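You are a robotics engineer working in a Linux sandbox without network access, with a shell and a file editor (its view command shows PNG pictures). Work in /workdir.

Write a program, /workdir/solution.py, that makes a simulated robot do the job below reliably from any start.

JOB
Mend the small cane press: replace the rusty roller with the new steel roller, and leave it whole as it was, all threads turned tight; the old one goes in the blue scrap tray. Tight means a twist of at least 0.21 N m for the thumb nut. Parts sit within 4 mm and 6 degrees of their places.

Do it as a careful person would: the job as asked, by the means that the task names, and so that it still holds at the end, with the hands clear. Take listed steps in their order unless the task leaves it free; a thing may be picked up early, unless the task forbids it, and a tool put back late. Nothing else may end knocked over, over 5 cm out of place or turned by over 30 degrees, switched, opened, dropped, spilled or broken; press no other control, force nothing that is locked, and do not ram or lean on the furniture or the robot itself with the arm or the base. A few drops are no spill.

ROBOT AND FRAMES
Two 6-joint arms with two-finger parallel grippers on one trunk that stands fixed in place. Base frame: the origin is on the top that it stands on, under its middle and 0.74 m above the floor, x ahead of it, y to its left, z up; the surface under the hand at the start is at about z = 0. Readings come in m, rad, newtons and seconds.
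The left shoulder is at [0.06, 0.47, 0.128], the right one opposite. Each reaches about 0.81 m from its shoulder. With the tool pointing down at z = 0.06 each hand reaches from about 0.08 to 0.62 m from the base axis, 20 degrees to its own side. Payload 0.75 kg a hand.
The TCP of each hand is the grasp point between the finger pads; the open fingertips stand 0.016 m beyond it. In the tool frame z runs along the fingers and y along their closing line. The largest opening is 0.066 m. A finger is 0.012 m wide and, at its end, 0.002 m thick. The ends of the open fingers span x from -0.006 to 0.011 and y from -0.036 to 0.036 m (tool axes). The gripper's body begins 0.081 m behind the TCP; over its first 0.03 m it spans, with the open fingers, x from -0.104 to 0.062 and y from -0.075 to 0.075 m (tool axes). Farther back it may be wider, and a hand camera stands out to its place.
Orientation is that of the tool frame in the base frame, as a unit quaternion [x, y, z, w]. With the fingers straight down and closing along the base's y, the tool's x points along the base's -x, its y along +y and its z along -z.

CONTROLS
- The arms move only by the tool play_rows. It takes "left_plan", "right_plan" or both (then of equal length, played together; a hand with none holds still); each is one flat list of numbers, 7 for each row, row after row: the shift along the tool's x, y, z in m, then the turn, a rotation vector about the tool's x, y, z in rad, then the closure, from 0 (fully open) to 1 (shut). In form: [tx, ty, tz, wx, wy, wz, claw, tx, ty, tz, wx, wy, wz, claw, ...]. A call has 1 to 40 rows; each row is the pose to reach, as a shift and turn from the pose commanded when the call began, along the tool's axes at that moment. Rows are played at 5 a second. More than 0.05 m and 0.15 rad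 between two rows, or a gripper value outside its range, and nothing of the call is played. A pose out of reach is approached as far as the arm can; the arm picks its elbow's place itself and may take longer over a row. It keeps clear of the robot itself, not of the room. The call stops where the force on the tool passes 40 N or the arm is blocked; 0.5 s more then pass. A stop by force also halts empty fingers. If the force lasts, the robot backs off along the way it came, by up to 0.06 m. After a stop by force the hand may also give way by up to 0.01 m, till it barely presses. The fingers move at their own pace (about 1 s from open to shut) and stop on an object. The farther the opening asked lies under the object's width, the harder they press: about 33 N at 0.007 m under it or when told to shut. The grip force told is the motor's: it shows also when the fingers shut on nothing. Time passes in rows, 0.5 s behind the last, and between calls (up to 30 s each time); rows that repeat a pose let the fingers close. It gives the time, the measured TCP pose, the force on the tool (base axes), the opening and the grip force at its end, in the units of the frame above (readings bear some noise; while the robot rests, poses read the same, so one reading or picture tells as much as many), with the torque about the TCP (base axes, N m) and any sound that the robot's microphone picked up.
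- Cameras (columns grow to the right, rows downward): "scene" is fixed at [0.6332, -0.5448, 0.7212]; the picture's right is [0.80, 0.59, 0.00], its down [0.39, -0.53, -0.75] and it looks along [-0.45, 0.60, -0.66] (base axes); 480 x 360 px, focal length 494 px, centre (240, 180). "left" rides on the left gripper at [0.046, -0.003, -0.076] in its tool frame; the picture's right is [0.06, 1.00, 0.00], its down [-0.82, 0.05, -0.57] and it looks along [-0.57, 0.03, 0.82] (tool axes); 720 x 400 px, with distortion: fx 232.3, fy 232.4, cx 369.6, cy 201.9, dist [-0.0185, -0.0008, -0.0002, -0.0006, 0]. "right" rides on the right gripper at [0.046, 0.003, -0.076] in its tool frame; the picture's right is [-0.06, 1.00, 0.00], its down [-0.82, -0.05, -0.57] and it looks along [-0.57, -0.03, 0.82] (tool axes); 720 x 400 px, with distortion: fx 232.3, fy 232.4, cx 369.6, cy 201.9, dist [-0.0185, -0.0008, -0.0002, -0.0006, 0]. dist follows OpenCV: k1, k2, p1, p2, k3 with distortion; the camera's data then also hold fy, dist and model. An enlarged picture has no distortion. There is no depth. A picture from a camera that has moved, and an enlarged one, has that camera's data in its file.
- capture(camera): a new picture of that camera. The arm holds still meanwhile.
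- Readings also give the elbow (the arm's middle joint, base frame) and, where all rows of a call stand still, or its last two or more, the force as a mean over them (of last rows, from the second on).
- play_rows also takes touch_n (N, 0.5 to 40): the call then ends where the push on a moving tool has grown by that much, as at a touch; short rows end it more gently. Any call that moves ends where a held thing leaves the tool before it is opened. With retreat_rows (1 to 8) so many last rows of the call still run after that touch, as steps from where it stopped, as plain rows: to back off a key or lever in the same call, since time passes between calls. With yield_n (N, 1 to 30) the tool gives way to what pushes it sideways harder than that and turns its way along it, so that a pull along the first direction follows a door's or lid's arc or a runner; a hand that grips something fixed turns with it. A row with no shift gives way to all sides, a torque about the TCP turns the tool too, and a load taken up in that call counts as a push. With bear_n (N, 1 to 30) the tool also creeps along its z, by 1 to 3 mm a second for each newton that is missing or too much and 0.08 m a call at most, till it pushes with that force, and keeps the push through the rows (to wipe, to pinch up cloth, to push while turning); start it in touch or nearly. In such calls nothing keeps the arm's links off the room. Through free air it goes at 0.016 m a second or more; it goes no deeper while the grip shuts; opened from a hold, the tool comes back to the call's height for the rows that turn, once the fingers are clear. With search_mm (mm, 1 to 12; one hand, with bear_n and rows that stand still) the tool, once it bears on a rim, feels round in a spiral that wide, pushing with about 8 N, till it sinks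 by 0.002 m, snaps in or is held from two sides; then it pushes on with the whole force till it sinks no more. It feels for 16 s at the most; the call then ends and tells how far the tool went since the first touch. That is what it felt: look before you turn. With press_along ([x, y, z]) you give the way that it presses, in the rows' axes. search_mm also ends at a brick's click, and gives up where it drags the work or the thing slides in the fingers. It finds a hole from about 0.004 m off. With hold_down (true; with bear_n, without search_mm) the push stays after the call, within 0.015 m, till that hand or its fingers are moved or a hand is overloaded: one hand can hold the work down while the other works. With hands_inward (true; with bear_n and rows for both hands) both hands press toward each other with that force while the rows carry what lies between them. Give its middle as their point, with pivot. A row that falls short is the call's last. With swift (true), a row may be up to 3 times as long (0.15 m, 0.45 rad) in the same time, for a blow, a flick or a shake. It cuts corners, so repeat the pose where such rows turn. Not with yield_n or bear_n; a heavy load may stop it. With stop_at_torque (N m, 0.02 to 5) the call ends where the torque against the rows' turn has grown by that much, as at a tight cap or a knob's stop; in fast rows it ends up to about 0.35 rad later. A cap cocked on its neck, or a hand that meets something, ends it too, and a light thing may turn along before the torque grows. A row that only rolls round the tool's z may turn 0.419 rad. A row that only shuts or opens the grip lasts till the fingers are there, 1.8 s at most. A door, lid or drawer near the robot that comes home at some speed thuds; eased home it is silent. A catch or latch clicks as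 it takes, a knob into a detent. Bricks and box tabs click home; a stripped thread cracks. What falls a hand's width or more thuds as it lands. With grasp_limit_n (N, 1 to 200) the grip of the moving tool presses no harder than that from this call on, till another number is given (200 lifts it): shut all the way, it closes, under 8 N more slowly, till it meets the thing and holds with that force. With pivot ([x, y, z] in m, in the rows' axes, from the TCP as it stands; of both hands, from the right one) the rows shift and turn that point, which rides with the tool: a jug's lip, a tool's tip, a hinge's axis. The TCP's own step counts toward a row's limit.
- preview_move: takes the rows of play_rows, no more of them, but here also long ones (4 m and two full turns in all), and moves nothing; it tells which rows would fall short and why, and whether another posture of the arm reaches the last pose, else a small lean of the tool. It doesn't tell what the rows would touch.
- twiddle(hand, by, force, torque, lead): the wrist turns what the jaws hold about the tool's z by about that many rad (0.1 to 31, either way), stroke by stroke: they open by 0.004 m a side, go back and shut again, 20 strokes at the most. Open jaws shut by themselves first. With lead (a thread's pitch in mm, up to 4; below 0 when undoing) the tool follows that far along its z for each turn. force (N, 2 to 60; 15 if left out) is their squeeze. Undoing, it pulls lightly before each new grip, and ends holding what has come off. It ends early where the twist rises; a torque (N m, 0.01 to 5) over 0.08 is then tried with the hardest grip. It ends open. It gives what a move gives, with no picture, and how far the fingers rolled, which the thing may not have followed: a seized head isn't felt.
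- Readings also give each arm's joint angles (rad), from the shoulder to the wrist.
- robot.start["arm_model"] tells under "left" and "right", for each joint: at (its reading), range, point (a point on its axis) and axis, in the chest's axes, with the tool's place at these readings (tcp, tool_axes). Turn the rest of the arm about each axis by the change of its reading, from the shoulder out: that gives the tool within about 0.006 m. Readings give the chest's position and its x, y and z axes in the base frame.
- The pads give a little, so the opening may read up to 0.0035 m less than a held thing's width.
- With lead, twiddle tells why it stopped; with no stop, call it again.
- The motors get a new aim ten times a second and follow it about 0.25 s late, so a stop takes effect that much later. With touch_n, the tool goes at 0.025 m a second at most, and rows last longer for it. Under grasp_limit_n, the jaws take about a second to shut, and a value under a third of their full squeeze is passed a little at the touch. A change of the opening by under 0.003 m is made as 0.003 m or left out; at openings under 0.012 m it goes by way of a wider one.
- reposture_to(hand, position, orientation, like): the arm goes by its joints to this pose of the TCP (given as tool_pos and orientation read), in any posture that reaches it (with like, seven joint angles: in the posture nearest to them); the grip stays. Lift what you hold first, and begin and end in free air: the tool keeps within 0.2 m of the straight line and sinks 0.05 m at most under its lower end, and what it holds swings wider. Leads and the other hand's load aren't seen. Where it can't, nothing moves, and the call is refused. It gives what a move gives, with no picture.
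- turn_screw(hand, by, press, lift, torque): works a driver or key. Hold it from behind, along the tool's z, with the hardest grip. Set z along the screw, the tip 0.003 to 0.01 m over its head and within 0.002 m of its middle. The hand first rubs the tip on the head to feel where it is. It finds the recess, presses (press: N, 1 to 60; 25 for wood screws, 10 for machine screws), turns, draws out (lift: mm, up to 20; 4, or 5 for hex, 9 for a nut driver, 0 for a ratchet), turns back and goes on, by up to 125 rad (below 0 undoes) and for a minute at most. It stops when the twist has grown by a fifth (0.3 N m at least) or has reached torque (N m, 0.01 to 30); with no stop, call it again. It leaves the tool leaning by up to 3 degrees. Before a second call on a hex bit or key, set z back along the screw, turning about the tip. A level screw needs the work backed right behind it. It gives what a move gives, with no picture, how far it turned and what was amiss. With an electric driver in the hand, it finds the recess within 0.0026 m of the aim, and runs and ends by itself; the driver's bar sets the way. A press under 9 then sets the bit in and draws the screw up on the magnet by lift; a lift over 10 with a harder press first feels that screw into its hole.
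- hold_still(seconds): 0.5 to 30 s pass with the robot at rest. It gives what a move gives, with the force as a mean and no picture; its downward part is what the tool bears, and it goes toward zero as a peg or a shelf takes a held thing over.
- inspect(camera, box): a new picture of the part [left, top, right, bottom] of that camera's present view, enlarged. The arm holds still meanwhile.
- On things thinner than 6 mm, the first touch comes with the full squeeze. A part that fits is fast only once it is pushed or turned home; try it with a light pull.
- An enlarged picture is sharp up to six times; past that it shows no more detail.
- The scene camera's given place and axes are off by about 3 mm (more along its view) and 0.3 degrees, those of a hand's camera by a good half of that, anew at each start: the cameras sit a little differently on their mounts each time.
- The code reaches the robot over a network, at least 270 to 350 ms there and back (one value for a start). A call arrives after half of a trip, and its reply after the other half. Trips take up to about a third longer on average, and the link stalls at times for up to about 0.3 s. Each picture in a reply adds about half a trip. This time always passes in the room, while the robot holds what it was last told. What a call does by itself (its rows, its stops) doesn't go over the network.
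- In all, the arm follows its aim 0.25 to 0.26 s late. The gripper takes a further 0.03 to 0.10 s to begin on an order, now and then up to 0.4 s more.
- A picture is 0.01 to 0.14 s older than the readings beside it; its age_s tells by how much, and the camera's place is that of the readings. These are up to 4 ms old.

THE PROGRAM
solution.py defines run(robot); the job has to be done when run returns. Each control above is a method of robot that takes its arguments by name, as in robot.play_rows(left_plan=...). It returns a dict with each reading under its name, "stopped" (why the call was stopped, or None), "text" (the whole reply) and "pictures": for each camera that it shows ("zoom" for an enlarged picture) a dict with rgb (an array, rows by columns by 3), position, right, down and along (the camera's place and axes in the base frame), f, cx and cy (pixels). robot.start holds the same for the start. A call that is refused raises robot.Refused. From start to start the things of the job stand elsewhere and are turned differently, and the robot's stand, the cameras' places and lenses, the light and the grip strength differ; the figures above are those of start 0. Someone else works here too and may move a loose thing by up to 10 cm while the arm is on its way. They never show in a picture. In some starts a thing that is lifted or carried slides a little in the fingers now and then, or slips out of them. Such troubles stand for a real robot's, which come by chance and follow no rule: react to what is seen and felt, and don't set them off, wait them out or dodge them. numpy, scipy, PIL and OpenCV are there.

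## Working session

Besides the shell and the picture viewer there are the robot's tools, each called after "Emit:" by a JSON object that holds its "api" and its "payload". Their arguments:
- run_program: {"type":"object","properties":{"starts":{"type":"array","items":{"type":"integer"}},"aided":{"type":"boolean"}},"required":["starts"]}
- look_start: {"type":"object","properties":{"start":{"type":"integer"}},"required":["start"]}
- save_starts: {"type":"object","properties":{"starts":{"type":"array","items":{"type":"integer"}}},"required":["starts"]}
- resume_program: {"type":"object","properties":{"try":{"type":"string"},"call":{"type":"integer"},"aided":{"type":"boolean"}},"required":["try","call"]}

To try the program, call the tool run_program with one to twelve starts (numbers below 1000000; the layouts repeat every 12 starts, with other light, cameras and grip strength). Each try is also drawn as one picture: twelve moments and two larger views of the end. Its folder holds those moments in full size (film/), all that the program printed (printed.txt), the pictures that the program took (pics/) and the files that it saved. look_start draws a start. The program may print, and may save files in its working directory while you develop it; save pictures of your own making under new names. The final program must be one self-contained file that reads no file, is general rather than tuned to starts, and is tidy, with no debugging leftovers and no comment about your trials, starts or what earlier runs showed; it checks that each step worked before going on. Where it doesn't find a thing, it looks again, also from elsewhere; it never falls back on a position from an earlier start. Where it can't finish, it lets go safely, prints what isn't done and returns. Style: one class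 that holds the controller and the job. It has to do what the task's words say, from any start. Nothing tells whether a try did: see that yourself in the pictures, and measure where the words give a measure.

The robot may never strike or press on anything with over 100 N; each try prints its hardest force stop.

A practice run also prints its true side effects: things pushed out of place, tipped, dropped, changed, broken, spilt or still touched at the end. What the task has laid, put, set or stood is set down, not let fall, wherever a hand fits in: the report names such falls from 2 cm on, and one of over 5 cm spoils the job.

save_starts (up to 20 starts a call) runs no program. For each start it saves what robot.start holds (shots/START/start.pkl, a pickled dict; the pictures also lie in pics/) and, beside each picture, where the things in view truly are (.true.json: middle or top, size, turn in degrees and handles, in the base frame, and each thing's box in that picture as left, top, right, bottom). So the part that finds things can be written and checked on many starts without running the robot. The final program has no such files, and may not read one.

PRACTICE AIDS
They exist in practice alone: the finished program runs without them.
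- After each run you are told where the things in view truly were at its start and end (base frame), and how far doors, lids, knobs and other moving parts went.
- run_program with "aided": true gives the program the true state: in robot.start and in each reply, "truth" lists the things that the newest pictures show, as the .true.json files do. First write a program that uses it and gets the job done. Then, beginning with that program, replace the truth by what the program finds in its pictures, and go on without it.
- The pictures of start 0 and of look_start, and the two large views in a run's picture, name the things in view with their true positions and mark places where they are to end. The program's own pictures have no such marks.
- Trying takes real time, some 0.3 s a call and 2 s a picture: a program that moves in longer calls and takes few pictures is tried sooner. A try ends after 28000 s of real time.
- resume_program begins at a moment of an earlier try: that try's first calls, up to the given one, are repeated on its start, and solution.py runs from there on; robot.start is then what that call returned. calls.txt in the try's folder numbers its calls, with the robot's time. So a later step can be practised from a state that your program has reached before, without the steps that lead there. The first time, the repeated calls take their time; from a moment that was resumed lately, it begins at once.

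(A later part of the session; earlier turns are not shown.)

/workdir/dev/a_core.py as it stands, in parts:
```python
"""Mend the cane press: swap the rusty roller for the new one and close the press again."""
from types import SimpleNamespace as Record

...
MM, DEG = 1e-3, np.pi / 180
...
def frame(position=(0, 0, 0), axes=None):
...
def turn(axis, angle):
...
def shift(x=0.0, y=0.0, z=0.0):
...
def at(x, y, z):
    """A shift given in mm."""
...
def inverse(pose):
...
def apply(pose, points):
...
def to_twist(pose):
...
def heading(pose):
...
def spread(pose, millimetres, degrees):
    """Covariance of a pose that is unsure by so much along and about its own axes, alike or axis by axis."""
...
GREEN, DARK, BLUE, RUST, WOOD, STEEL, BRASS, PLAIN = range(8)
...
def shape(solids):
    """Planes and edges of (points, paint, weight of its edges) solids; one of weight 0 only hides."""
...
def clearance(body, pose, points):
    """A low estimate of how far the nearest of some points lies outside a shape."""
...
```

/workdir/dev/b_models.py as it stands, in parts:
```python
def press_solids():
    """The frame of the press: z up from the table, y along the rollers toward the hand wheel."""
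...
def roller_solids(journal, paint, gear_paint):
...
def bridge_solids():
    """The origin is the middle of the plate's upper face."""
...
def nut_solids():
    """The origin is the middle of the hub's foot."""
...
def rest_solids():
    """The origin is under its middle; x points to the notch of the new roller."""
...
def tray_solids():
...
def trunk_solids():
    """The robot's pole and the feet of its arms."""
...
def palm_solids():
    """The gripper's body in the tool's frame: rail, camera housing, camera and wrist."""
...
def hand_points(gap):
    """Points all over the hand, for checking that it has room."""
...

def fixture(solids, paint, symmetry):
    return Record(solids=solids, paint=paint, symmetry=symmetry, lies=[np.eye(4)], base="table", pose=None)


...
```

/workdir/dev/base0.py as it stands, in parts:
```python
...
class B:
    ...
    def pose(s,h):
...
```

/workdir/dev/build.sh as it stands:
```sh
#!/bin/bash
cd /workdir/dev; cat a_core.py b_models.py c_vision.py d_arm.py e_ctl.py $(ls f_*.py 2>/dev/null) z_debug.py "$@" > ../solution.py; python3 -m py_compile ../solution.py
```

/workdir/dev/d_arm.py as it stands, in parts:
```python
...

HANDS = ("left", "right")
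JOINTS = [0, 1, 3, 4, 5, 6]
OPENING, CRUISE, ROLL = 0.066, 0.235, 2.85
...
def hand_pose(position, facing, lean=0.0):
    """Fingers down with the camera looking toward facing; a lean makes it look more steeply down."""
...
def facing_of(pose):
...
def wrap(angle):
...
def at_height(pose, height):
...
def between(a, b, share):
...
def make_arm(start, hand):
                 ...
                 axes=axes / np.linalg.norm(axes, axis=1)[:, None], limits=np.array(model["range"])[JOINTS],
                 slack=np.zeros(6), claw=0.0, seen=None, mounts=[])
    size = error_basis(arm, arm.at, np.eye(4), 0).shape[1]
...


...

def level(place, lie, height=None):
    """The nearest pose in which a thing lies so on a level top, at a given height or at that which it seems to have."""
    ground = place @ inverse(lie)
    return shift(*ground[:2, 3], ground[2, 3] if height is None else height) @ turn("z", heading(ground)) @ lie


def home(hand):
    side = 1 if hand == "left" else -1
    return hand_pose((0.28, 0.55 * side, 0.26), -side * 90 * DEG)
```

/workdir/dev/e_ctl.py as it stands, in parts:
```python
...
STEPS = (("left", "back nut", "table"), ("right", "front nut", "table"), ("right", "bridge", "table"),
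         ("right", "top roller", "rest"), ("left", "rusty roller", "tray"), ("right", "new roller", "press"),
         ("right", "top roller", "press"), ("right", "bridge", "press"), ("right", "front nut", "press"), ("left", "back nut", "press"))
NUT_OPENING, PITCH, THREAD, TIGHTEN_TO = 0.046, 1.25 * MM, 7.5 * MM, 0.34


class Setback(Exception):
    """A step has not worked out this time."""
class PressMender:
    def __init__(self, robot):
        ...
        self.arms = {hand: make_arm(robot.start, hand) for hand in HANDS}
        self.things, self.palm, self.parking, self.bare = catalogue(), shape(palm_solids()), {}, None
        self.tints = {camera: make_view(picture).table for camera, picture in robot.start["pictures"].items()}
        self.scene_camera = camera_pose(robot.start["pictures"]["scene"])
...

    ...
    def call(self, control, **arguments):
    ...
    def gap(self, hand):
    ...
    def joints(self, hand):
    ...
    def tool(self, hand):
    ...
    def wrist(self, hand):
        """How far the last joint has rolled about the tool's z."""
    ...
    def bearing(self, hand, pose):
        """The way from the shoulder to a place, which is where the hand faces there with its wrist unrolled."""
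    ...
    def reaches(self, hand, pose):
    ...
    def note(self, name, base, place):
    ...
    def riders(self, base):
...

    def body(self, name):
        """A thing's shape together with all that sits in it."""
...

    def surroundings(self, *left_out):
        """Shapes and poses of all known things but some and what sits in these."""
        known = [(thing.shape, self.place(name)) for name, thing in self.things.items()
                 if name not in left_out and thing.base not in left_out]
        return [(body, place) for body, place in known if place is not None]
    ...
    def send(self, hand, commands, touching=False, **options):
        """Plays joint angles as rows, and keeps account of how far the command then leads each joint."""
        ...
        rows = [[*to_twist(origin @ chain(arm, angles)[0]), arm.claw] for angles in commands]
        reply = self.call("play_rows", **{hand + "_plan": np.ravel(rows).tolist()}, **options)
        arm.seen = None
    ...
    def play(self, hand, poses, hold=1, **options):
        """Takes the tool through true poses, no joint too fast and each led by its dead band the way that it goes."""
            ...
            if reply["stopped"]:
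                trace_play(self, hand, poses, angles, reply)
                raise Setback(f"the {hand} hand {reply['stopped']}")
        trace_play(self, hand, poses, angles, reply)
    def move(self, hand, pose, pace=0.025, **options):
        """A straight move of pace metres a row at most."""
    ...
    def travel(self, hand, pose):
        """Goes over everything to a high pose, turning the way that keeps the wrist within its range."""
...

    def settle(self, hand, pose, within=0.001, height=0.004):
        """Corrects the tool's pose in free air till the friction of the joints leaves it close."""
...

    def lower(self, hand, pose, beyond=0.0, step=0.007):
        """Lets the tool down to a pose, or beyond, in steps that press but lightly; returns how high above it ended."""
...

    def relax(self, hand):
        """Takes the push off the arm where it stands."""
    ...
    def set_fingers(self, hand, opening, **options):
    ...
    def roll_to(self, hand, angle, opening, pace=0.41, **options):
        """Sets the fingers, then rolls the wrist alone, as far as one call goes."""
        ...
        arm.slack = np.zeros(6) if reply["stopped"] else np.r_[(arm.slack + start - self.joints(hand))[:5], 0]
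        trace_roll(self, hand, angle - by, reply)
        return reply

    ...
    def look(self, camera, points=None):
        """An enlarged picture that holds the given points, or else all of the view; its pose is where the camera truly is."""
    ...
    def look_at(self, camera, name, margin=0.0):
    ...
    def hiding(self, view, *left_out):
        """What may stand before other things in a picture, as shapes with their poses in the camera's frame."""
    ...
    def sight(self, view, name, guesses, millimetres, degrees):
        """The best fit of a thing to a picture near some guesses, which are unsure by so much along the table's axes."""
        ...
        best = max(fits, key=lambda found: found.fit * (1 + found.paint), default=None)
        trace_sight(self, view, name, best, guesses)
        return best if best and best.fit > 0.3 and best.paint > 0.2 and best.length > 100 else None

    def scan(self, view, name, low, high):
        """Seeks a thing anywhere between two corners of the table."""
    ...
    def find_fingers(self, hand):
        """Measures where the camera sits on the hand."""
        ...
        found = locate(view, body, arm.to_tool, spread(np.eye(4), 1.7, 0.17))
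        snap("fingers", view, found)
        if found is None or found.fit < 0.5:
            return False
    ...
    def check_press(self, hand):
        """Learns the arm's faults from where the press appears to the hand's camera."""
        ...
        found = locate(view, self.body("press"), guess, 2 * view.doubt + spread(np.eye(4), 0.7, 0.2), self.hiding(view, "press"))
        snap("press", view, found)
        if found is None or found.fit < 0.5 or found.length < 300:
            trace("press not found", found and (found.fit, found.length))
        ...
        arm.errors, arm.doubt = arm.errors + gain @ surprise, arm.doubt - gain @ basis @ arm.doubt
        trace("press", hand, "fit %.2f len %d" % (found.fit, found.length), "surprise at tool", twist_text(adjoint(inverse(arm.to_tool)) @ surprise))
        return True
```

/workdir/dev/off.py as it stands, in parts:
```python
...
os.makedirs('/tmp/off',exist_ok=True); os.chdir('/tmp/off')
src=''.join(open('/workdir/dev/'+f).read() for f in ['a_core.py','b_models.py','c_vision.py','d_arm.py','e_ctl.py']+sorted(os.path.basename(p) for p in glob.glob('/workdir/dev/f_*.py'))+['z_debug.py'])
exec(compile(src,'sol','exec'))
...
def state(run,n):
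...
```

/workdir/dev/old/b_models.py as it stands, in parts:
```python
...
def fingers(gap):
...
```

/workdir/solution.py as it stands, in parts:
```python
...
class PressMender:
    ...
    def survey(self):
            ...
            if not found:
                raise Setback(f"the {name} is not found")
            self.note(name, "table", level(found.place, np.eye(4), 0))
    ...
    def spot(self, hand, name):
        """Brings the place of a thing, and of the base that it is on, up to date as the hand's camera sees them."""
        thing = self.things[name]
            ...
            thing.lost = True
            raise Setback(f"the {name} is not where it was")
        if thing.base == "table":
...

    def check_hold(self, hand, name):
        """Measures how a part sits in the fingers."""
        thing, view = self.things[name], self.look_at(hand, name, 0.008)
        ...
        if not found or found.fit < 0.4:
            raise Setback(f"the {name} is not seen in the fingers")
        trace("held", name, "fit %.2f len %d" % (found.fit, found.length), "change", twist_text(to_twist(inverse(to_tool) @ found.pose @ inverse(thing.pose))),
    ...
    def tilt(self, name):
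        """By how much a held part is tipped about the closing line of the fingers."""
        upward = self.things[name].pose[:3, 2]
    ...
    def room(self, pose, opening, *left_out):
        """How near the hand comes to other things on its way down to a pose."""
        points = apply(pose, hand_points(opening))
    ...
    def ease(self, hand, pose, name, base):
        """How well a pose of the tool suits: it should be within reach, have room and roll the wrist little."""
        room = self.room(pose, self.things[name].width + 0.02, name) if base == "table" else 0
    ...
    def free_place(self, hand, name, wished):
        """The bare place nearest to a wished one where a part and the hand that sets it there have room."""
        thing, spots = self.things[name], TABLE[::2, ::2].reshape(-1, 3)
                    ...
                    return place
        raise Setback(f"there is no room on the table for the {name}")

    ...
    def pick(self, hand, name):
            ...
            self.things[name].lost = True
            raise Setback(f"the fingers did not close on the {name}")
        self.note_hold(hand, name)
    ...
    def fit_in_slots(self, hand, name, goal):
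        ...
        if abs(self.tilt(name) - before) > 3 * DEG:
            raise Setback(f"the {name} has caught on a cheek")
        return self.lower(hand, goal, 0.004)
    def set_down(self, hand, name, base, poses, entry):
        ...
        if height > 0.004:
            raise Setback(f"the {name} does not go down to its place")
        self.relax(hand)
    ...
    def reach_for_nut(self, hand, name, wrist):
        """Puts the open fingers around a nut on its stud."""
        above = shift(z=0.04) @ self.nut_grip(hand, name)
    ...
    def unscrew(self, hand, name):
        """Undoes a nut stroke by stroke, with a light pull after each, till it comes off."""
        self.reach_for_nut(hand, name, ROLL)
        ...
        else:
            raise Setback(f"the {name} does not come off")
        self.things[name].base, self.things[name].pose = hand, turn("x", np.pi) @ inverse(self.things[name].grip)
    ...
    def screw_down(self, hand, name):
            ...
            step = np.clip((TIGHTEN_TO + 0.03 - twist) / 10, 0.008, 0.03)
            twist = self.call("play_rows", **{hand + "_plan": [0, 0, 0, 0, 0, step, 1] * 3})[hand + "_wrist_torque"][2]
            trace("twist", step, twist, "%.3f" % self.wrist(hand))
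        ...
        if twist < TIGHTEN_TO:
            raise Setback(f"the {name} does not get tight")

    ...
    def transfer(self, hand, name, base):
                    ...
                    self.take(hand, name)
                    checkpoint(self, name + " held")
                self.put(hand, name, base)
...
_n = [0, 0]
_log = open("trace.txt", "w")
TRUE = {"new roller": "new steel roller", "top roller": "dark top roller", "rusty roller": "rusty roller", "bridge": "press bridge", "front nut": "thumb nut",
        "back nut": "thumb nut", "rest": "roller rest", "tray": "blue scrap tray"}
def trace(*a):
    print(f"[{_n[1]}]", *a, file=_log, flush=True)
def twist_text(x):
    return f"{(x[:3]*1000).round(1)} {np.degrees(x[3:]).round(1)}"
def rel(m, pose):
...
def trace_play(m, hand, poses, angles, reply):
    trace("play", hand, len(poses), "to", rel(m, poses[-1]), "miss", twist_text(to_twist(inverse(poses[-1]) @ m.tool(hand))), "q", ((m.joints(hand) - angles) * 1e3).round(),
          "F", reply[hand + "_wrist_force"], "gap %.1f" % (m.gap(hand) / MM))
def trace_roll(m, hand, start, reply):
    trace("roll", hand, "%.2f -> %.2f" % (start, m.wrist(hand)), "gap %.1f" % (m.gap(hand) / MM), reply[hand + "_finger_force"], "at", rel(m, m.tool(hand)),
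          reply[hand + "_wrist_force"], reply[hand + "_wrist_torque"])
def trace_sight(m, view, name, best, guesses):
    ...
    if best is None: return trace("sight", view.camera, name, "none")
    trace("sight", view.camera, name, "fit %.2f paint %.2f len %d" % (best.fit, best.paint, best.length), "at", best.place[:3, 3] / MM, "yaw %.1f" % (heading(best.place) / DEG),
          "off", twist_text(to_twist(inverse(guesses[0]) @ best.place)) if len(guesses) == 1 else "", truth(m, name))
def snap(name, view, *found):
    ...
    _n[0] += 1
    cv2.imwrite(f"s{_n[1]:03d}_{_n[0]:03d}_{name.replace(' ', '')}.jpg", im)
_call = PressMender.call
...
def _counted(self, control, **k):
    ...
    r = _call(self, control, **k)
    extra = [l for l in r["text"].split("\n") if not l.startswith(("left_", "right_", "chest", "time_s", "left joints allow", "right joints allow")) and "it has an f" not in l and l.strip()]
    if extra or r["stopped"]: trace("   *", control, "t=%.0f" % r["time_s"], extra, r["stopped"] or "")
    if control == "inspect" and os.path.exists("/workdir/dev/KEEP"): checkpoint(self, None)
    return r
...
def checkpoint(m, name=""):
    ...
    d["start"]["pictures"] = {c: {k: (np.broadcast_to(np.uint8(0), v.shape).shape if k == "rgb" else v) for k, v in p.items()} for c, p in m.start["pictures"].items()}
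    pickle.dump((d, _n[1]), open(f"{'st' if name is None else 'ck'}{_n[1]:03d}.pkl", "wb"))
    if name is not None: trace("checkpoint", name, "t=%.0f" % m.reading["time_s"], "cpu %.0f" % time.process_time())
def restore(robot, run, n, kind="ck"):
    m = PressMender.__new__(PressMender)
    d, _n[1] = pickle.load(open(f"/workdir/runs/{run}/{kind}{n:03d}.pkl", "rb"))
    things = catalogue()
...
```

```bash
cd /workdir/dev; mkdir -p old/v16; cp a_core.py b_models.py c_vision.py d_arm.py e_ctl.py f_job.py z_debug.py old/v16/
python3 - <<'EOF'
import re
s=open('b_models.py').read()
i=s.index('def fixture(')
s=s[:i]+'''def fixture(solids, paint, symmetry, pose=None):
    return Record(kind="fixture", solids=solids, paint=paint, symmetry=symmetry, base="table", pose=pose, lies=[np.eye(4)])


def roller(journal, paint, gear_paint, height, notch, leeway):
    return Record(kind="roller", solids=roller_solids(journal, paint, gear_paint), paint=paint, symmetry=1, weight=3.0,
                  base="press", pose=at(0, 0, height), seat=at(0, 0, height), entry=(164 - height) * MM,
                  grip=(0, 1, 1), width=41.8 * MM, play=((3, 0.08, 3.5), (0.1, 2.5, 0.12)), leeway=leeway,
                  shelf="rest", notch=at(notch, 0, 30 + journal), lies=[at(0, 0, 23.5) @ turn("x", 1.4 * DEG)])


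def bridge():
    return Record(kind="bridge", solids=bridge_solids(), paint=GREEN, symmetry=2, weight=1.0,
                  base="press", pose=at(0, 0, 150), seat=at(0, 0, 150), entry=27 * MM,
                  grip=(0, 0, 19), width=15.4 * MM, play=((3, 0.3, 3.5), (0.4, 2.5, 0.5)), leeway=(8, 8),
                  shelf="table", lies=[at(0, 0, 25.3), at(0, 0, 24.7) @ turn("y", 29.5 * DEG)])


def nut(x, y):
    return Record(kind="nut", solids=nut_solids(), paint=DARK, symmetry=12, weight=0.3,
                  base="press", pose=at(x, y, 150), seat=at(x, y, 150), entry=19 * MM,
                  grip=(0, 0, 23), width=29.5 * MM, play=((3, 0.3, 3.5), (1, 3, 9)), leeway=(3, 4),
                  shelf="table", lies=[np.eye(4)])


def catalogue():
    """All things, each with the base that it is on and its pose there; the lies are the ways it can rest on the table.

    A part's seat is its pose in the press, its entry how far above that it may first touch, and its shelf where it waits
    meanwhile. Its play is how it can shift and turn in the fingers, and its leeway how far it may have done so and still
    be fitted, both in mm and degrees."""
    things = {"press": fixture(press_solids(), GREEN, 1), "tray": fixture(tray_solids(), BLUE, 2),
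              "rest": fixture(rest_solids(), WOOD, 1), "trunk": fixture(trunk_solids(), DARK, 1, np.eye(4)),
              "rusty roller": roller(6, RUST, RUST, 66, -78, (4, 4)), "new roller": roller(6, STEEL, STEEL, 66, 78, (4, 4)),
              "top roller": roller(8, DARK, BRASS, 116, 0, (8, 8)), "bridge": bridge(),
              "front nut": nut(24, -58), "back nut": nut(-24, 58)}
    things["new roller"].base, things["new roller"].pose = "rest", things["new roller"].notch
    for thing in things.values():
        thing.shape, thing.lost = shape(thing.solids), False
        thing.unpainted = shape([(points, PLAIN, weight) for points, _, weight in thing.solids])
    return things
'''
open('b_models.py','w').write(s)

s=open('e_ctl.py').read()
s=s.replace('''                trace_play(self, hand, poses, angles, reply)
                raise''','''                raise''').replace('''        trace_play(self, hand, poses, angles, reply)
''','').replace('''        trace_roll(self, hand, angle - by, reply)
''','').replace('''        trace_sight(self, view, name, best, guesses)
''','').replace('''        snap("fingers", view, found)
''','').replace('''        snap("press", view, found)
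''','')
s=''.join(l for l in s.splitlines(True) if not l.strip().startswith('trace('))
i=s.index('    def lower('); j=s.index('    def relax(')
s=s[:i]+'''    def lower(self, hand, pose, beyond=0.0):
        """Lets the tool down to a pose, or beyond, till it bears on something. From step to step the command takes the
        lead that the friction of the joints calls for, which also keeps the tool on its line."""
        lead, height = np.zeros(3), self.tool(hand)[2, 3] - pose[2, 3]
        while height > 0.0015 - beyond:
            wanted = shift(z=max(height - 0.005, -beyond - 0.001)) @ pose
            self.move(hand, shift(*lead) @ wanted, 0.005, touching=True)
            before, height = height, self.tool(hand)[2, 3] - pose[2, 3]
            if before - height < 0.0012 and (self.reading[hand + "_wrist_force"][2] > BEARING or lead[2] < -0.007):
                break
            lead = np.clip(lead + 0.5 * (wanted - self.tool(hand))[:3, 3], (-0.0025, -0.0025, -0.008), (0.0025, 0.0025, 0))

'''+s[j:]
s=s.replace('''NUT_OPENING, PITCH, THREAD, TIGHTEN_TO = 0.046, 1.25 * MM, 7.5 * MM, 0.34
''','''NUT_OPENING, PITCH, THREAD = 0.046, 1.25 * MM, 7.5 * MM
TIGHT, TIGHTEN_TO = 0.3, 0.38  # N m as read, of which about 0.05 is friction in the wrist
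BEARING, ATTEMPTS = 6.0, 8
''')
s=s.replace('''         ("right", "top roller", "press"), ("right", "bridge", "press"), ("right", "front nut", "press"), ("left", "back nut", "press"))''',
'''         ("right", "top roller", "press"), ("right", "bridge", "press"), ("right", "front nut", "press"),
         ("left", "back nut", "press"), ("left", "rusty roller", "tray"))''')
open('e_ctl.py','w').write(s)
EOF
grep -n "trace\|snap" e_ctl.py; sed -n '/def sight/,$p' e_ctl.py | head -60
```

```text
    def sight(self, view, name, guesses, millimetres, degrees):
        """The best fit of a thing to a picture near some guesses, which are unsure by so much along the table's axes."""
        to_camera, body, others, fits = inverse(view.pose), self.body(name), self.hiding(view, name, "tray"), []
        for guess in guesses:
            doubt = carry(to_camera, spread(frame(guess[:3, 3]), millimetres, degrees)) + view.doubt
            found = locate(view, body, to_camera @ guess, doubt, others, 2500 if len(guesses) == 1 else 1200)
            if found:
                found.place, found.paint = view.pose @ found.pose, painted(view, body, found.pose, self.things[name].paint, others)
                fits.append(found)
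        best = max(fits, key=lambda found: found.fit * (1 + found.paint), default=None)
        return best if best and best.fit > 0.3 and best.paint > 0.2 and best.length > 100 else None

    def scan(self, view, name, low, high):
        """Seeks a thing anywhere between two corners of the table."""
        thing, body = self.things[name], self.body(name)
        size = np.ptp(body.corners, axis=0).max()
        turns = np.arange(0, 2 * np.pi / thing.symmetry - 0.01, (12 if size > 0.05 else 30) * DEG)
        stances = [turn("z", angle) @ lie for lie in thing.lies for angle in turns]
        guesses = sweep(view, body, stances, low, high, self.hiding(view, name), min(0.011, size / 6))
        return self.sight(view, name, guesses, (8, 8, 1), (0.2, 0.2, 6))

    def find_fingers(self, hand):
        """Measures where the camera sits on the hand."""
        arm, body = self.arms[hand], shape(finger_solids(self.gap(hand)))
        view = self.look(hand, apply(self.tool(hand), np.array([(x, y, z) for x, z in ((12, 20), (-12, -10)) for y in (-42, 42)]) * MM))
        found = locate(view, body, arm.to_tool, spread(np.eye(4), 1.7, 0.17))
        if found is None or found.fit < 0.5:
            return False
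        arm.to_tool = found.pose
        return True

    def check_press(self, hand):
        """Learns the arm's faults from where the press appears to the hand's camera."""
        arm, view = self.arms[hand], self.look_at(hand, "press")
        guess = inverse(view.pose) @ self.place("press")
        found = locate(view, self.body("press"), guess, 2 * view.doubt + spread(np.eye(4), 0.7, 0.2), self.hiding(view, "press"))
        if found is None or found.fit < 0.5 or found.length < 300:
            return False
        basis, surprise = self.basis(hand, self.joints(hand)), to_twist(guess @ inverse(found.pose))
        noise = found.covariance / 6 + spread(np.eye(4), 0.15, 0.04)
        gain = arm.doubt @ basis.T @ np.linalg.inv(basis @ arm.doubt @ basis.T + noise)
        arm.errors, arm.doubt = arm.errors + gain @ surprise, arm.doubt - gain @ basis @ arm.doubt
        return True
```

```bash
cd /workdir/dev; python3 - <<'EOF'
s=open('b_models.py').read()
s=s.replace('''lies=[at(0, 0, 25.3), at(0, 0, 24.7) @ turn("y", 29.5 * DEG)])''','''lies=[at(0, 0, 25.3)] + [at(0, 0, 24.7) @ turn("y", tip * DEG) for tip in (-29.5, 29.5)])''')
s=s.replace('''                  shelf="table", lies=[np.eye(4)])''','''                  shelf="table", lies=[np.eye(4)], tight=True)''')
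open('b_models.py','w').write(s)
s=open('a_core.py').read()
s=s.replace('from types import','from contextlib import suppress\nfrom types import')
open('a_core.py','w').write(s)
s=open('d_arm.py').read()
s=s.replace('''def level(place, lie, height=None):
    """The nearest pose in which a thing lies so on a level top, at a given height or at that which it seems to have."""
    ground''','''def level(place, lies=(np.eye(4),), height=None):
    """The nearest pose in which a thing rests on a level top, at a given height or at that which it seems to have."""
    lie = max(lies, key=lambda lie: lie[2, :3] @ place[2, :3])
    ground''')
s=s.replace('''def home(hand):
    side = 1 if hand == "left" else -1
    return hand_pose((0.28, 0.55 * side, 0.26), -side * 90 * DEG)
''','''def other_hand(hand):
    return HANDS[hand == "left"]
''')
s=s.replace('HANDS = ("left", "right")\n','HANDS, SIDE = ("left", "right"), {"left": 1, "right": -1}\n')
s=s.replace('slack=np.zeros(6), claw=0.0, seen=None, mounts=[])','slack=np.zeros(6), claw=0.0, seen=None, mounts=[], calibrated=False)')
open('d_arm.py','w').write(s)

s=open('e_ctl.py').read()
s=s.replace('''("right", "front nut", "press"),
         ("left", "back nut", "press"), ("left", "rusty roller", "tray"))''','''("right", "front nut", "press"),
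         ("left", "back nut", "press"))''')
s=s.replace('BEARING, ATTEMPTS = 6.0, 8\n','BEARING, LEANS = 6.0, (0, -12, 12, -24, 24)\n')
s=s.replace('''self.things, self.palm, self.parking, self.bare = catalogue(), shape(palm_solids()), {}, None
''','''self.things, self.palm, self.steps = catalogue(), shape(palm_solids()), list(STEPS)
        self.parking, self.bare, self.working = {}, None, HANDS[0]
''')
s=s.replace('''    def settle(self, hand, pose''','''    def go_home(self, hand):
        home = hand_pose((0.28, 0.55 * SIDE[hand], 0.26), -SIDE[hand] * 90 * DEG)
        if np.linalg.norm((self.tool(hand) - home)[:3, 3]) > 0.04:
            self.travel(hand, home)

    def approach(self, hand, pose):
        """Travels to a pose once the other hand is out of the way."""
        self.go_home(other_hand(hand))
        self.working = hand
        self.travel(hand, pose)

    def hover(self, hand, pose, aside=0.0):
        """Goes high above a pose and a little behind it, where the camera sees it well; aside, it sees past a load."""
        above = at_height(hand_pose(pose[:3, 3], facing_of(pose)), CRUISE)
        self.approach(hand, min((above @ shift(0.04, side * aside) for side in (1, -1)), key=lambda pose: abs(pose[0, 3] - 0.23)))

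    def lift(self, hand, pace):
        """Raises the tool straight up, clear of what it stands between."""
        tool = self.tool(hand)
        self.move(hand, at_height(tool, np.clip(0.21, tool[2, 3], tool[2, 3] + 0.14)), pace)

    def settle(self, hand, pose''')
s=s.replace('''            if found:
                found.place, found.paint = view.pose @ found.pose, painted(view, body, found.pose, self.things[name].paint, others)
                fits.append(found)
''','''            if found and not self.taken(name, view.pose @ found.pose):
                found.place, found.paint = view.pose @ found.pose, painted(view, body, found.pose, self.things[name].paint, others)
                fits.append(found)
''')
s=s.replace('''    def body(self, name):''','''    def taken(self, name, place):
        """Whether another thing of the same kind is known to be at a place."""
        alike = [self.place(other) for other, thing in self.things.items()
                 if other != name and thing.kind == self.things[name].kind and not thing.lost]
        return any(pose is not None and np.linalg.norm((pose - place)[:3, 3]) < 0.02 for pose in alike)

    def body(self, name):''')
s=s.replace('''                 if name not in left_out and thing.base not in left_out]''','''                 if name not in left_out and thing.base not in left_out and not thing.lost]''')
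s=s.replace('''self.hiding(view, name), min(0.011''','''self.hiding(view, name, "tray"), min(0.011''')
s=s.replace('''        if found is None or found.fit < 0.5:
            return False
        arm.to_tool = found.pose
        return True
''','''        if found is None or found.fit < 0.5:
            raise Setback(f"the fingers of the {hand} hand are not seen")
        arm.to_tool = found.pose
''')
open('e_ctl.py','w').write(s)
EOF
cat > f_job.py <<'EOF'

    def check_hold(self, hand, name):
        """Measures how a part sits in the fingers."""
        thing, view = self.things[name], self.look_at(hand, name, 0.008)
        to_tool, others, fits = self.arms[hand].to_tool, self.hiding(view, name), []
        for tilts in ((-2, 2), (-7, 7), (-14, 14, -24, 24)):
            fits += [locate(view, body, to_tool @ turn("y", tilt * DEG) @ thing.pose, spread(to_tool, *thing.play), others)
                     for tilt in tilts for body in (thing.shape, thing.unpainted)]
            found = max(filter(None, fits), key=lambda found: found.fit, default=None)
            if found and found.fit > (0.72 if thing.paint == STEEL else 0.6):
                break
        found = found and locate(view, thing.shape, found.pose, spread(to_tool, 0.3, 0.3), others, 300)
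        if not found or found.fit < 0.4:
            raise Setback(f"the {name} is not seen in the fingers")
        thing.pose = inverse(to_tool) @ found.pose

    def tilt(self, name):
        """By how much a held part is tipped about the closing line of the fingers."""
        upward = self.things[name].pose[:3, 2]
        return np.arctan2(upward[0], -upward[2])

    def askew(self, name):
        """Whether a part sits too badly in the fingers to be fitted."""
        thing = self.things[name]
        return abs(thing.pose[0, 3]) > thing.leeway[0] * MM or abs(self.tilt(name)) > thing.leeway[1] * DEG

    # ------------------------------------------------------------ finding things

    def survey(self):
        """Finds the press, the tray and the rest, and chooses where the nuts and the bridge are to wait."""
        for hand in HANDS:
            self.go_home(hand)
        whole = self.look("scene")
        for name in ("press", "tray", "rest"):
            found = self.scan(whole, name, (0, -0.42), (0.42, 0.42))
            if found:
                self.note(name, "table", level(found.place, height=0))
                found = self.sight(self.look_at("scene", name, 0.01), name, [self.place(name)], (4, 4, 0.3), (0.1, 0.1, 2))
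            if not found or found.fit < 0.45:
                self.things[name].lost = True
                continue
            self.note(name, "table", level(found.place, height=0))
            if name == "press":
                correction = self.place(name) @ inverse(found.place)
                self.scene_camera, whole.pose = correction @ self.scene_camera, correction @ whole.pose
        bare, inside = on_table(whole, whole.bare, TABLE)
        bare = cv2.morphologyEx(np.uint8((bare > 0.5) & inside), cv2.MORPH_CLOSE, np.ones((3, 3), np.uint8))
        self.bare = cv2.distanceTransform(np.pad(bare, 1), cv2.DIST_L2, 5)[1:-1, 1:-1] * CELL
        self.seek_lost(self.working)
        for hand, name, x, y in (("right", "bridge", 115, 0), ("right", "front nut", 105, -130), ("left", "back nut", 105, 130)):
            self.parking[name] = self.free_place(hand, name, self.place("press") @ at(x, y, 0))

    def calibrate(self, hand):
        """Learns the faults of an arm by looking at the press from several sides."""
        side, press, seen = SIDE[hand], self.place("press"), 0
        self.go_home(hand)
        self.set_fingers(hand, OPENING)
        self.find_fingers(hand)
        for (x, y, z), facing in (((0, 90, 255), 90), ((60, 80, 230), 130), ((-20, 80, 230), 50), ((0, 130, 225), 90)):
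            self.approach(hand, hand_pose((press @ at(x, y * side, z))[:3, 3], -side * facing * DEG))
            seen += self.check_press(hand)
        if seen < 2:
            self.things["press"].lost = True
            raise Setback(f"the {hand} hand does not see the press")
        self.arms[hand].calibrated = True

    def note_seen(self, name, base, place):
        """Notes a thing where it is seen, trimmed to the way it must rest there."""
        thing = self.things[name]
        if base in ("table", "tray") and thing.kind != "fixture":
            base = "tray" if (np.abs(apply(inverse(self.place("tray")), place[:3, 3])[:2]) < (0.06, 0.095)).all() else "table"
        self.note(name, base, place if base == "press" else level(place, [np.eye(4)] if base == "rest" else thing.lies))
        thing.lost = False
        if base == "press" and thing.kind == "nut":
            thing.pose = shift(z=max((thing.pose - thing.seat)[2, 3], 0)) @ thing.seat
        elif base == "press" and np.linalg.norm((thing.pose - thing.seat)[:3, 3]) < 0.0035 and thing.pose[2, 2] > np.cos(3 * DEG):
            thing.pose = thing.seat

    def sight_on(self, view, name, base, poses):
        """The best fit of a thing near some poses on a base, which leaves it more or less free."""
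        millimetres = {"press": (0.3, 1.5, 2.5), "rest": (2, 3, 0.7)}.get(base, (6, 6, 1.5))
        degrees = (1.5, 0.3, 0.5) if base == "press" else (0.3, 0.3, 3)
        degrees = (0.5, 0.5, 9) if self.things[name].kind == "nut" else degrees
        return self.sight(view, name, [self.place(base) @ pose for pose in poses], millimetres, degrees)

    def spot(self, hand, name):
        """Brings the place of a thing, and of the base that it is on, up to date as the hand's camera sees them."""
        thing = self.things[name]
        if name == "press":
            self.check_press(hand)
            return
        if thing.base != "table":
            self.spot(hand, thing.base)
        found = self.sight_on(self.look_at(hand, name, 0.015), name, thing.base, [thing.pose])
        if not found:
            thing.lost = True
            raise Setback(f"the {name} is not where it was")
        self.note_seen(name, thing.base, found.place)

    def haunts(self, name):
        """The bases and poses there, other than the table, that a thing may have fallen back to."""
        thing = self.things[name]
        if thing.kind != "fixture":
            yield "press", [shift(z=height) @ thing.seat for height in np.arange(0, thing.entry, 0.007)]
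        if thing.kind == "roller":
            yield "rest", [at(x, 0, thing.notch[2, 3] / MM) for x in (-78, -39, 0, 39, 78)]

    def find_around(self, hand, name, centre):
        """Whether a thing is found from above a point of the table."""
        reach = 0.13 + np.linalg.norm(self.things[name].shape.corners[:, :2], axis=1).max()
        self.hover(hand, hand_pose(centre, self.bearing(hand, frame(centre))), 0.09 if self.riders(hand) else 0)
        view = self.look(hand, np.array([centre + (x, y, 0) for x in (-reach, reach) for y in (-reach, reach)]))
        fits = [(base, self.sight_on(view, name, base, poses)) for base, poses in self.haunts(name)]
        fits = [(base, found) for base, found in fits + [("table", self.scan(view, name, centre[:2] - 0.13, centre[:2] + 0.13))] if found]
        for base, found in sorted(fits, key=lambda entry: -entry[1].fit * (1 + entry[1].paint)):
            closer = self.look(hand, apply(found.place, self.body(name).corners * 1.3))
            found = self.sight_on(closer, name, base, [inverse(self.place(base)) @ found.place])
            if found and found.fit > 0.5:
                self.note_seen(name, base, found.place)
                return True
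        return False

    def seek(self, hand, name):
        """Looks for a thing around where it last was, then all over the table, with each hand on its side."""
        last = self.place(name)
        last = np.array([0.2, 0, 0]) if last is None else last[:3, 3] * (1, 1, 0)
        centres = [last] + [np.array([x, y, 0]) for x in (0.16, 0.32) for y in (-0.36, -0.18, 0, 0.18, 0.36)]
        for seeker in (hand, other_hand(hand)):
            for centre in sorted(centres, key=lambda centre: np.linalg.norm(centre - last)):
                with suppress(Setback):
                    if centre[1] * SIDE[seeker] > -0.12 and self.find_around(seeker, name, centre):
                        return
        raise Setback(f"the {name} is not found")

    def seek_lost(self, hand):
        for name, thing in self.things.items():
            if thing.lost:
                self.seek(hand, name)

    # ------------------------------------------------------------ choosing grips and places

    def room(self, pose, opening, *left_out):
        """How near the hand comes to other things on its way down to a pose."""
        points = apply(pose, hand_points(opening))
        points = np.vstack([points + (0, 0, height) for height in (0, 0.03, 0.06)])
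        return min(clearance(body, place, points) for body, place in self.surroundings(*left_out))

    def ease(self, hand, pose, name, base):
        """How well a pose of the tool suits: it should be within reach, have room and roll the wrist little."""
        room = self.room(pose, self.things[name].width + 0.02, name) if base == "table" else 0
        return 300 * min(room, 0.01) - abs(wrap(self.bearing(hand, pose) - facing_of(pose))) - 100 * (not self.reaches(hand, pose))

    def grips(self, name, leans=(0,)):
        """The poses, in its own frame, in which the tool can hold a part."""
        thing = self.things[name]
        count = max(thing.symmetry, 2)
        return [turn("z", k * 2 * np.pi / count) @ hand_pose(np.multiply(thing.grip, MM), np.pi / 2, lean * DEG)
                for lean in leans for k in range(count)]

    def best_grip(self, hand, name):
        """The easiest grip; a leaning one is second best, as the part then has to be gripped anew for fitting it."""
        thing = self.things[name]

        def merit(grip):
            fitting = self.ease(hand, self.place("press") @ thing.seat @ grip, name, "press") if thing.kind == "roller" else 0
            return self.ease(hand, self.place(name) @ grip, name, thing.base) + 2 * max(fitting, -4) - 8 * abs(grip[2, 0])

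        return max(self.grips(name, LEANS if thing.base == "table" else (0,)), key=merit)

    def free_place(self, hand, name, wished):
        """The bare place nearest to a wished one where a part and the hand that sets it there have room."""
        thing, spots = self.things[name], TABLE[::2, ::2].reshape(-1, 3)
        taken = self.surroundings(name) + [(self.things[other].shape, place) for other, place in self.parking.items() if other != name]
        for spot in spots[np.argsort(np.linalg.norm(spots - wished[:3, 3], axis=1))]:
            for yaw in (0, np.pi / 2):
                place = frame(spot) @ turn("z", heading(wished) + yaw) @ thing.lies[0]
                points = apply(place, thing.shape.corners)
                cells = np.clip(np.round((points - TABLE[0, 0])[:, :2] / CELL).astype(int), 0, np.array(self.bare.shape) - 1)
                if self.bare[tuple(cells.T)].min() < 0.018 or self.bare[tuple(cells.mean(0).astype(int))] < 0.045:
                    continue
                if min(clearance(body, pose, points) for body, pose in taken) > 0.018 and any(
                        self.reaches(hand, shift(z=0.06) @ place @ grip) and self.room(place @ grip, thing.width + 0.02, name) > 0.01
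                        for grip in self.grips(name)):
                    return place
        raise Setback(f"there is no room on the table for the {name}")

    # ------------------------------------------------------------ picking and placing

    def check_grip(self, hand, name):
        if abs(self.gap(hand) - self.things[name].width) > 0.0035:
            self.things[name].lost = True
            raise Setback(f"the fingers did not close on the {name}")

    def pick(self, hand, name):
        thing, grip = self.things[name], self.best_grip(hand, name)
        self.set_fingers(hand, min(thing.width + 0.022, OPENING))
        self.hover(hand, self.place(name) @ grip)
        self.spot(hand, name)
        if thing.base == "press":
            self.move(hand, at_height(self.place(name) @ grip, max(self.place(name)[2, 3] + 0.07, 0.2)))
        self.move(hand, shift(z=0.05) @ self.place(name) @ grip, 0.02)
        self.spot(hand, name)
        pose = self.place(name) @ grip
        self.settle(hand, shift(z=0.043) @ pose, 0.002)
        self.move(hand, pose, 0.006)
        self.settle(hand, pose, 0.0015, 0.002)
        self.set_fingers(hand, 0)
        self.check_grip(hand, name)
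        self.note(name, hand, self.place(name))
        thing.pose = frame(thing.pose[:3, 3] * (1, 0, 1), grip[:3, :3].T)
        self.move(hand, shift(z=0.03) @ self.tool(hand), 0.006)
        self.lift(hand, 0.01)
        self.check_hold(hand, name)

    def goal(self, name, place):
        """The pose of the tool that has a held part at a place."""
        return place @ inverse(self.things[name].pose)

    def bring(self, hand, name, base, poses, entry):
        """Holds a part just above the easiest of some poses on a base, and returns that place."""
        pose = max(poses, key=lambda pose: self.ease(hand, self.goal(name, self.place(base) @ pose), name, base))
        goal, small = lambda: self.goal(name, self.place(base) @ pose), self.things[name].kind == "nut"
        self.hover(hand, goal(), 0 if base == "table" or small else 0.09)
        if base != "table":
            self.spot(hand, base)
        self.move(hand, at_height(goal(), CRUISE))
        self.move(hand, shift(z=entry + 0.016) @ goal(), 0.015)
        if base != "table" and small:
            self.spot(hand, base)
        self.check_hold(hand, name)
        if base == "press" and self.askew(name):
            raise Setback(f"the {name} has slid in the fingers")
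        self.settle(hand, shift(z=entry + 0.005) @ goal(), {"press": 0.0008, "rest": 0.0012}.get(base, 0.003))
        return self.place(base) @ pose

    def enter_slots(self, hand, name, place):
        """Starts a roller between the cheeks; one that catches on a cheek tips in the fingers and would wedge."""
        self.lower(hand, shift(z=self.things[name].entry - 0.011) @ self.goal(name, place))
        self.check_hold(hand, name)
        if self.askew(name):
            raise Setback(f"the {name} has caught on a cheek")

    def let_down(self, hand, name, place, within, radii=()):
        """Lowers a part to a place; where it stands on an edge, it circles under a light push till it sinks."""
        for radius in (0, *radii):
            if radius:
                pressing = at_height(self.goal(name, place), self.tool(hand)[2, 3] - 0.004)
                circle = [shift(radius * np.cos(a), radius * np.sin(a)) @ pressing for a in np.arange(12) * 40 * DEG]
                self.play(hand, circle + [pressing], touching=True)
            self.lower(hand, self.goal(name, place), 0.004)
            if abs((self.place(name) - place)[2, 3]) > within:
                self.check_hold(hand, name)
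            if (self.place(name) - place)[2, 3] < within:
                return
        self.bare[np.linalg.norm(TABLE - place[:3, 3] * (1, 1, 0), axis=2) < 0.03] = 0
        raise Setback(f"the {name} does not go down to its place")

    def set_down(self, hand, name, base, poses, entry):
        thing, place = self.things[name], self.bring(hand, name, base, poses, entry)
        if base != "press":
            self.let_down(hand, name, place, 0.007 if base == "rest" else 0.005)
        elif thing.kind == "roller":
            self.enter_slots(hand, name, place)
            self.let_down(hand, name, place, 0.0035)
        else:
            self.let_down(hand, name, place, 0.003, (0.0015, 0.003, 0.0045))
        self.relax(hand)
        self.note(name, base, place if base in ("press", "rest") else self.place(name))
        self.set_fingers(hand, min(thing.width + 0.018, OPENING))
        self.lift(hand, 0.012)
        self.spot(hand, name)

    # ------------------------------------------------------------ the nuts

    def nut_grip(self, hand, name):
        return hand_pose((self.place(name) @ at(*self.things[name].grip))[:3, 3], facing_of(self.tool(hand)))

    def reach_for_nut(self, hand, name, wrist):
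        """Puts the open fingers around a nut on its stud."""
        above = shift(z=0.04) @ self.nut_grip(hand, name)
        self.set_fingers(hand, NUT_OPENING)
        self.approach(hand, hand_pose(above[:3, 3], self.bearing(hand, above)))
        self.spot(hand, name)
        self.roll_to(hand, wrist, NUT_OPENING)
        self.check_press(hand)
        self.settle(hand, shift(z=0.022) @ self.nut_grip(hand, name), 0.002)
        self.move(hand, self.nut_grip(hand, name), 0.008)

    def regrip_nut(self, hand, name, wrist):
        self.roll_to(hand, wrist, NUT_OPENING)
        self.settle(hand, self.nut_grip(hand, name), 0.0018, 0.0025)

    def turn_nut(self, hand, name, way, **options):
        """Turns the nut as far as the wrist goes, down the thread for way 1 and up for -1; tells whether it was stopped."""
        thing, before = self.things[name], self.wrist(hand)
        stopped = self.roll_to(hand, way * ROLL, 0, **options)["stopped"]
        self.check_grip(hand, name)
        height = (thing.pose - thing.seat)[2, 3] - (self.wrist(hand) - before) / (2 * np.pi) * PITCH
        thing.pose = shift(z=np.clip(height, 0, THREAD)) @ thing.seat
        return bool(stopped)

    def unscrew(self, hand, name):
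        """Undoes a nut stroke by stroke, with a light pull after each, till it comes off."""
        thing = self.things[name]
        thing.tight = False
        self.reach_for_nut(hand, name, ROLL)
        for _ in range(12):
            self.regrip_nut(hand, name, ROLL)
            self.turn_nut(hand, name, -1)
            before = self.tool(hand)
            self.move(hand, shift(z=0.007) @ before, touching=True)
            if (self.tool(hand) - before)[2, 3] > 0.0035:
                break
            self.move(hand, before, touching=True)
        else:
            raise Setback(f"the {name} does not come off")
        thing.base, thing.pose = hand, turn("x", np.pi) @ inverse(at(*thing.grip))
        self.move(hand, shift(z=0.035) @ self.tool(hand), 0.008)
        self.check_hold(hand, name)
        self.roll_to(hand, 0, 0)

    def put_on_stud(self, hand, name):
        """Sets a nut on its stud and starts it on the thread."""
        thing = self.things[name]
        start = shift(z=THREAD) @ thing.seat
        place = self.bring(hand, name, "press", [start @ turn("z", k * 30 * DEG) for k in range(12)], thing.entry - THREAD)
        self.let_down(hand, name, place, 0.003, (0.0015, 0.003, 0.0045))
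        if (self.place(name) - place)[2, 3] < -0.003:
            raise Setback(f"the {name} has missed its stud")
        self.move(hand, shift(z=-0.002) @ self.tool(hand), touching=True)
        thing.base, thing.pose = "press", start
        self.turn_nut(hand, name, 1, pace=0.15, stop_at_torque=0.12)

    def tighten(self, hand, name):
        """Turns a nut that bears in small steps while reading the twist; returns the most that it took."""
        self.regrip_nut(hand, name, 0)
        self.set_fingers(hand, 0)
        twists, means = [0.2, 0.2], [0.2]
        while len(means) < 50 and 0.1 < means[-1] < TIGHTEN_TO:
            step = np.clip((TIGHTEN_TO - means[-1]) / 5, 0.012, 0.03)
            twists.append(self.call("play_rows", **{hand + "_plan": [0, 0, 0, 0, 0, step, 1] * 3})[hand + "_wrist_torque"][2])
            means.append(np.mean(twists[-3:]))
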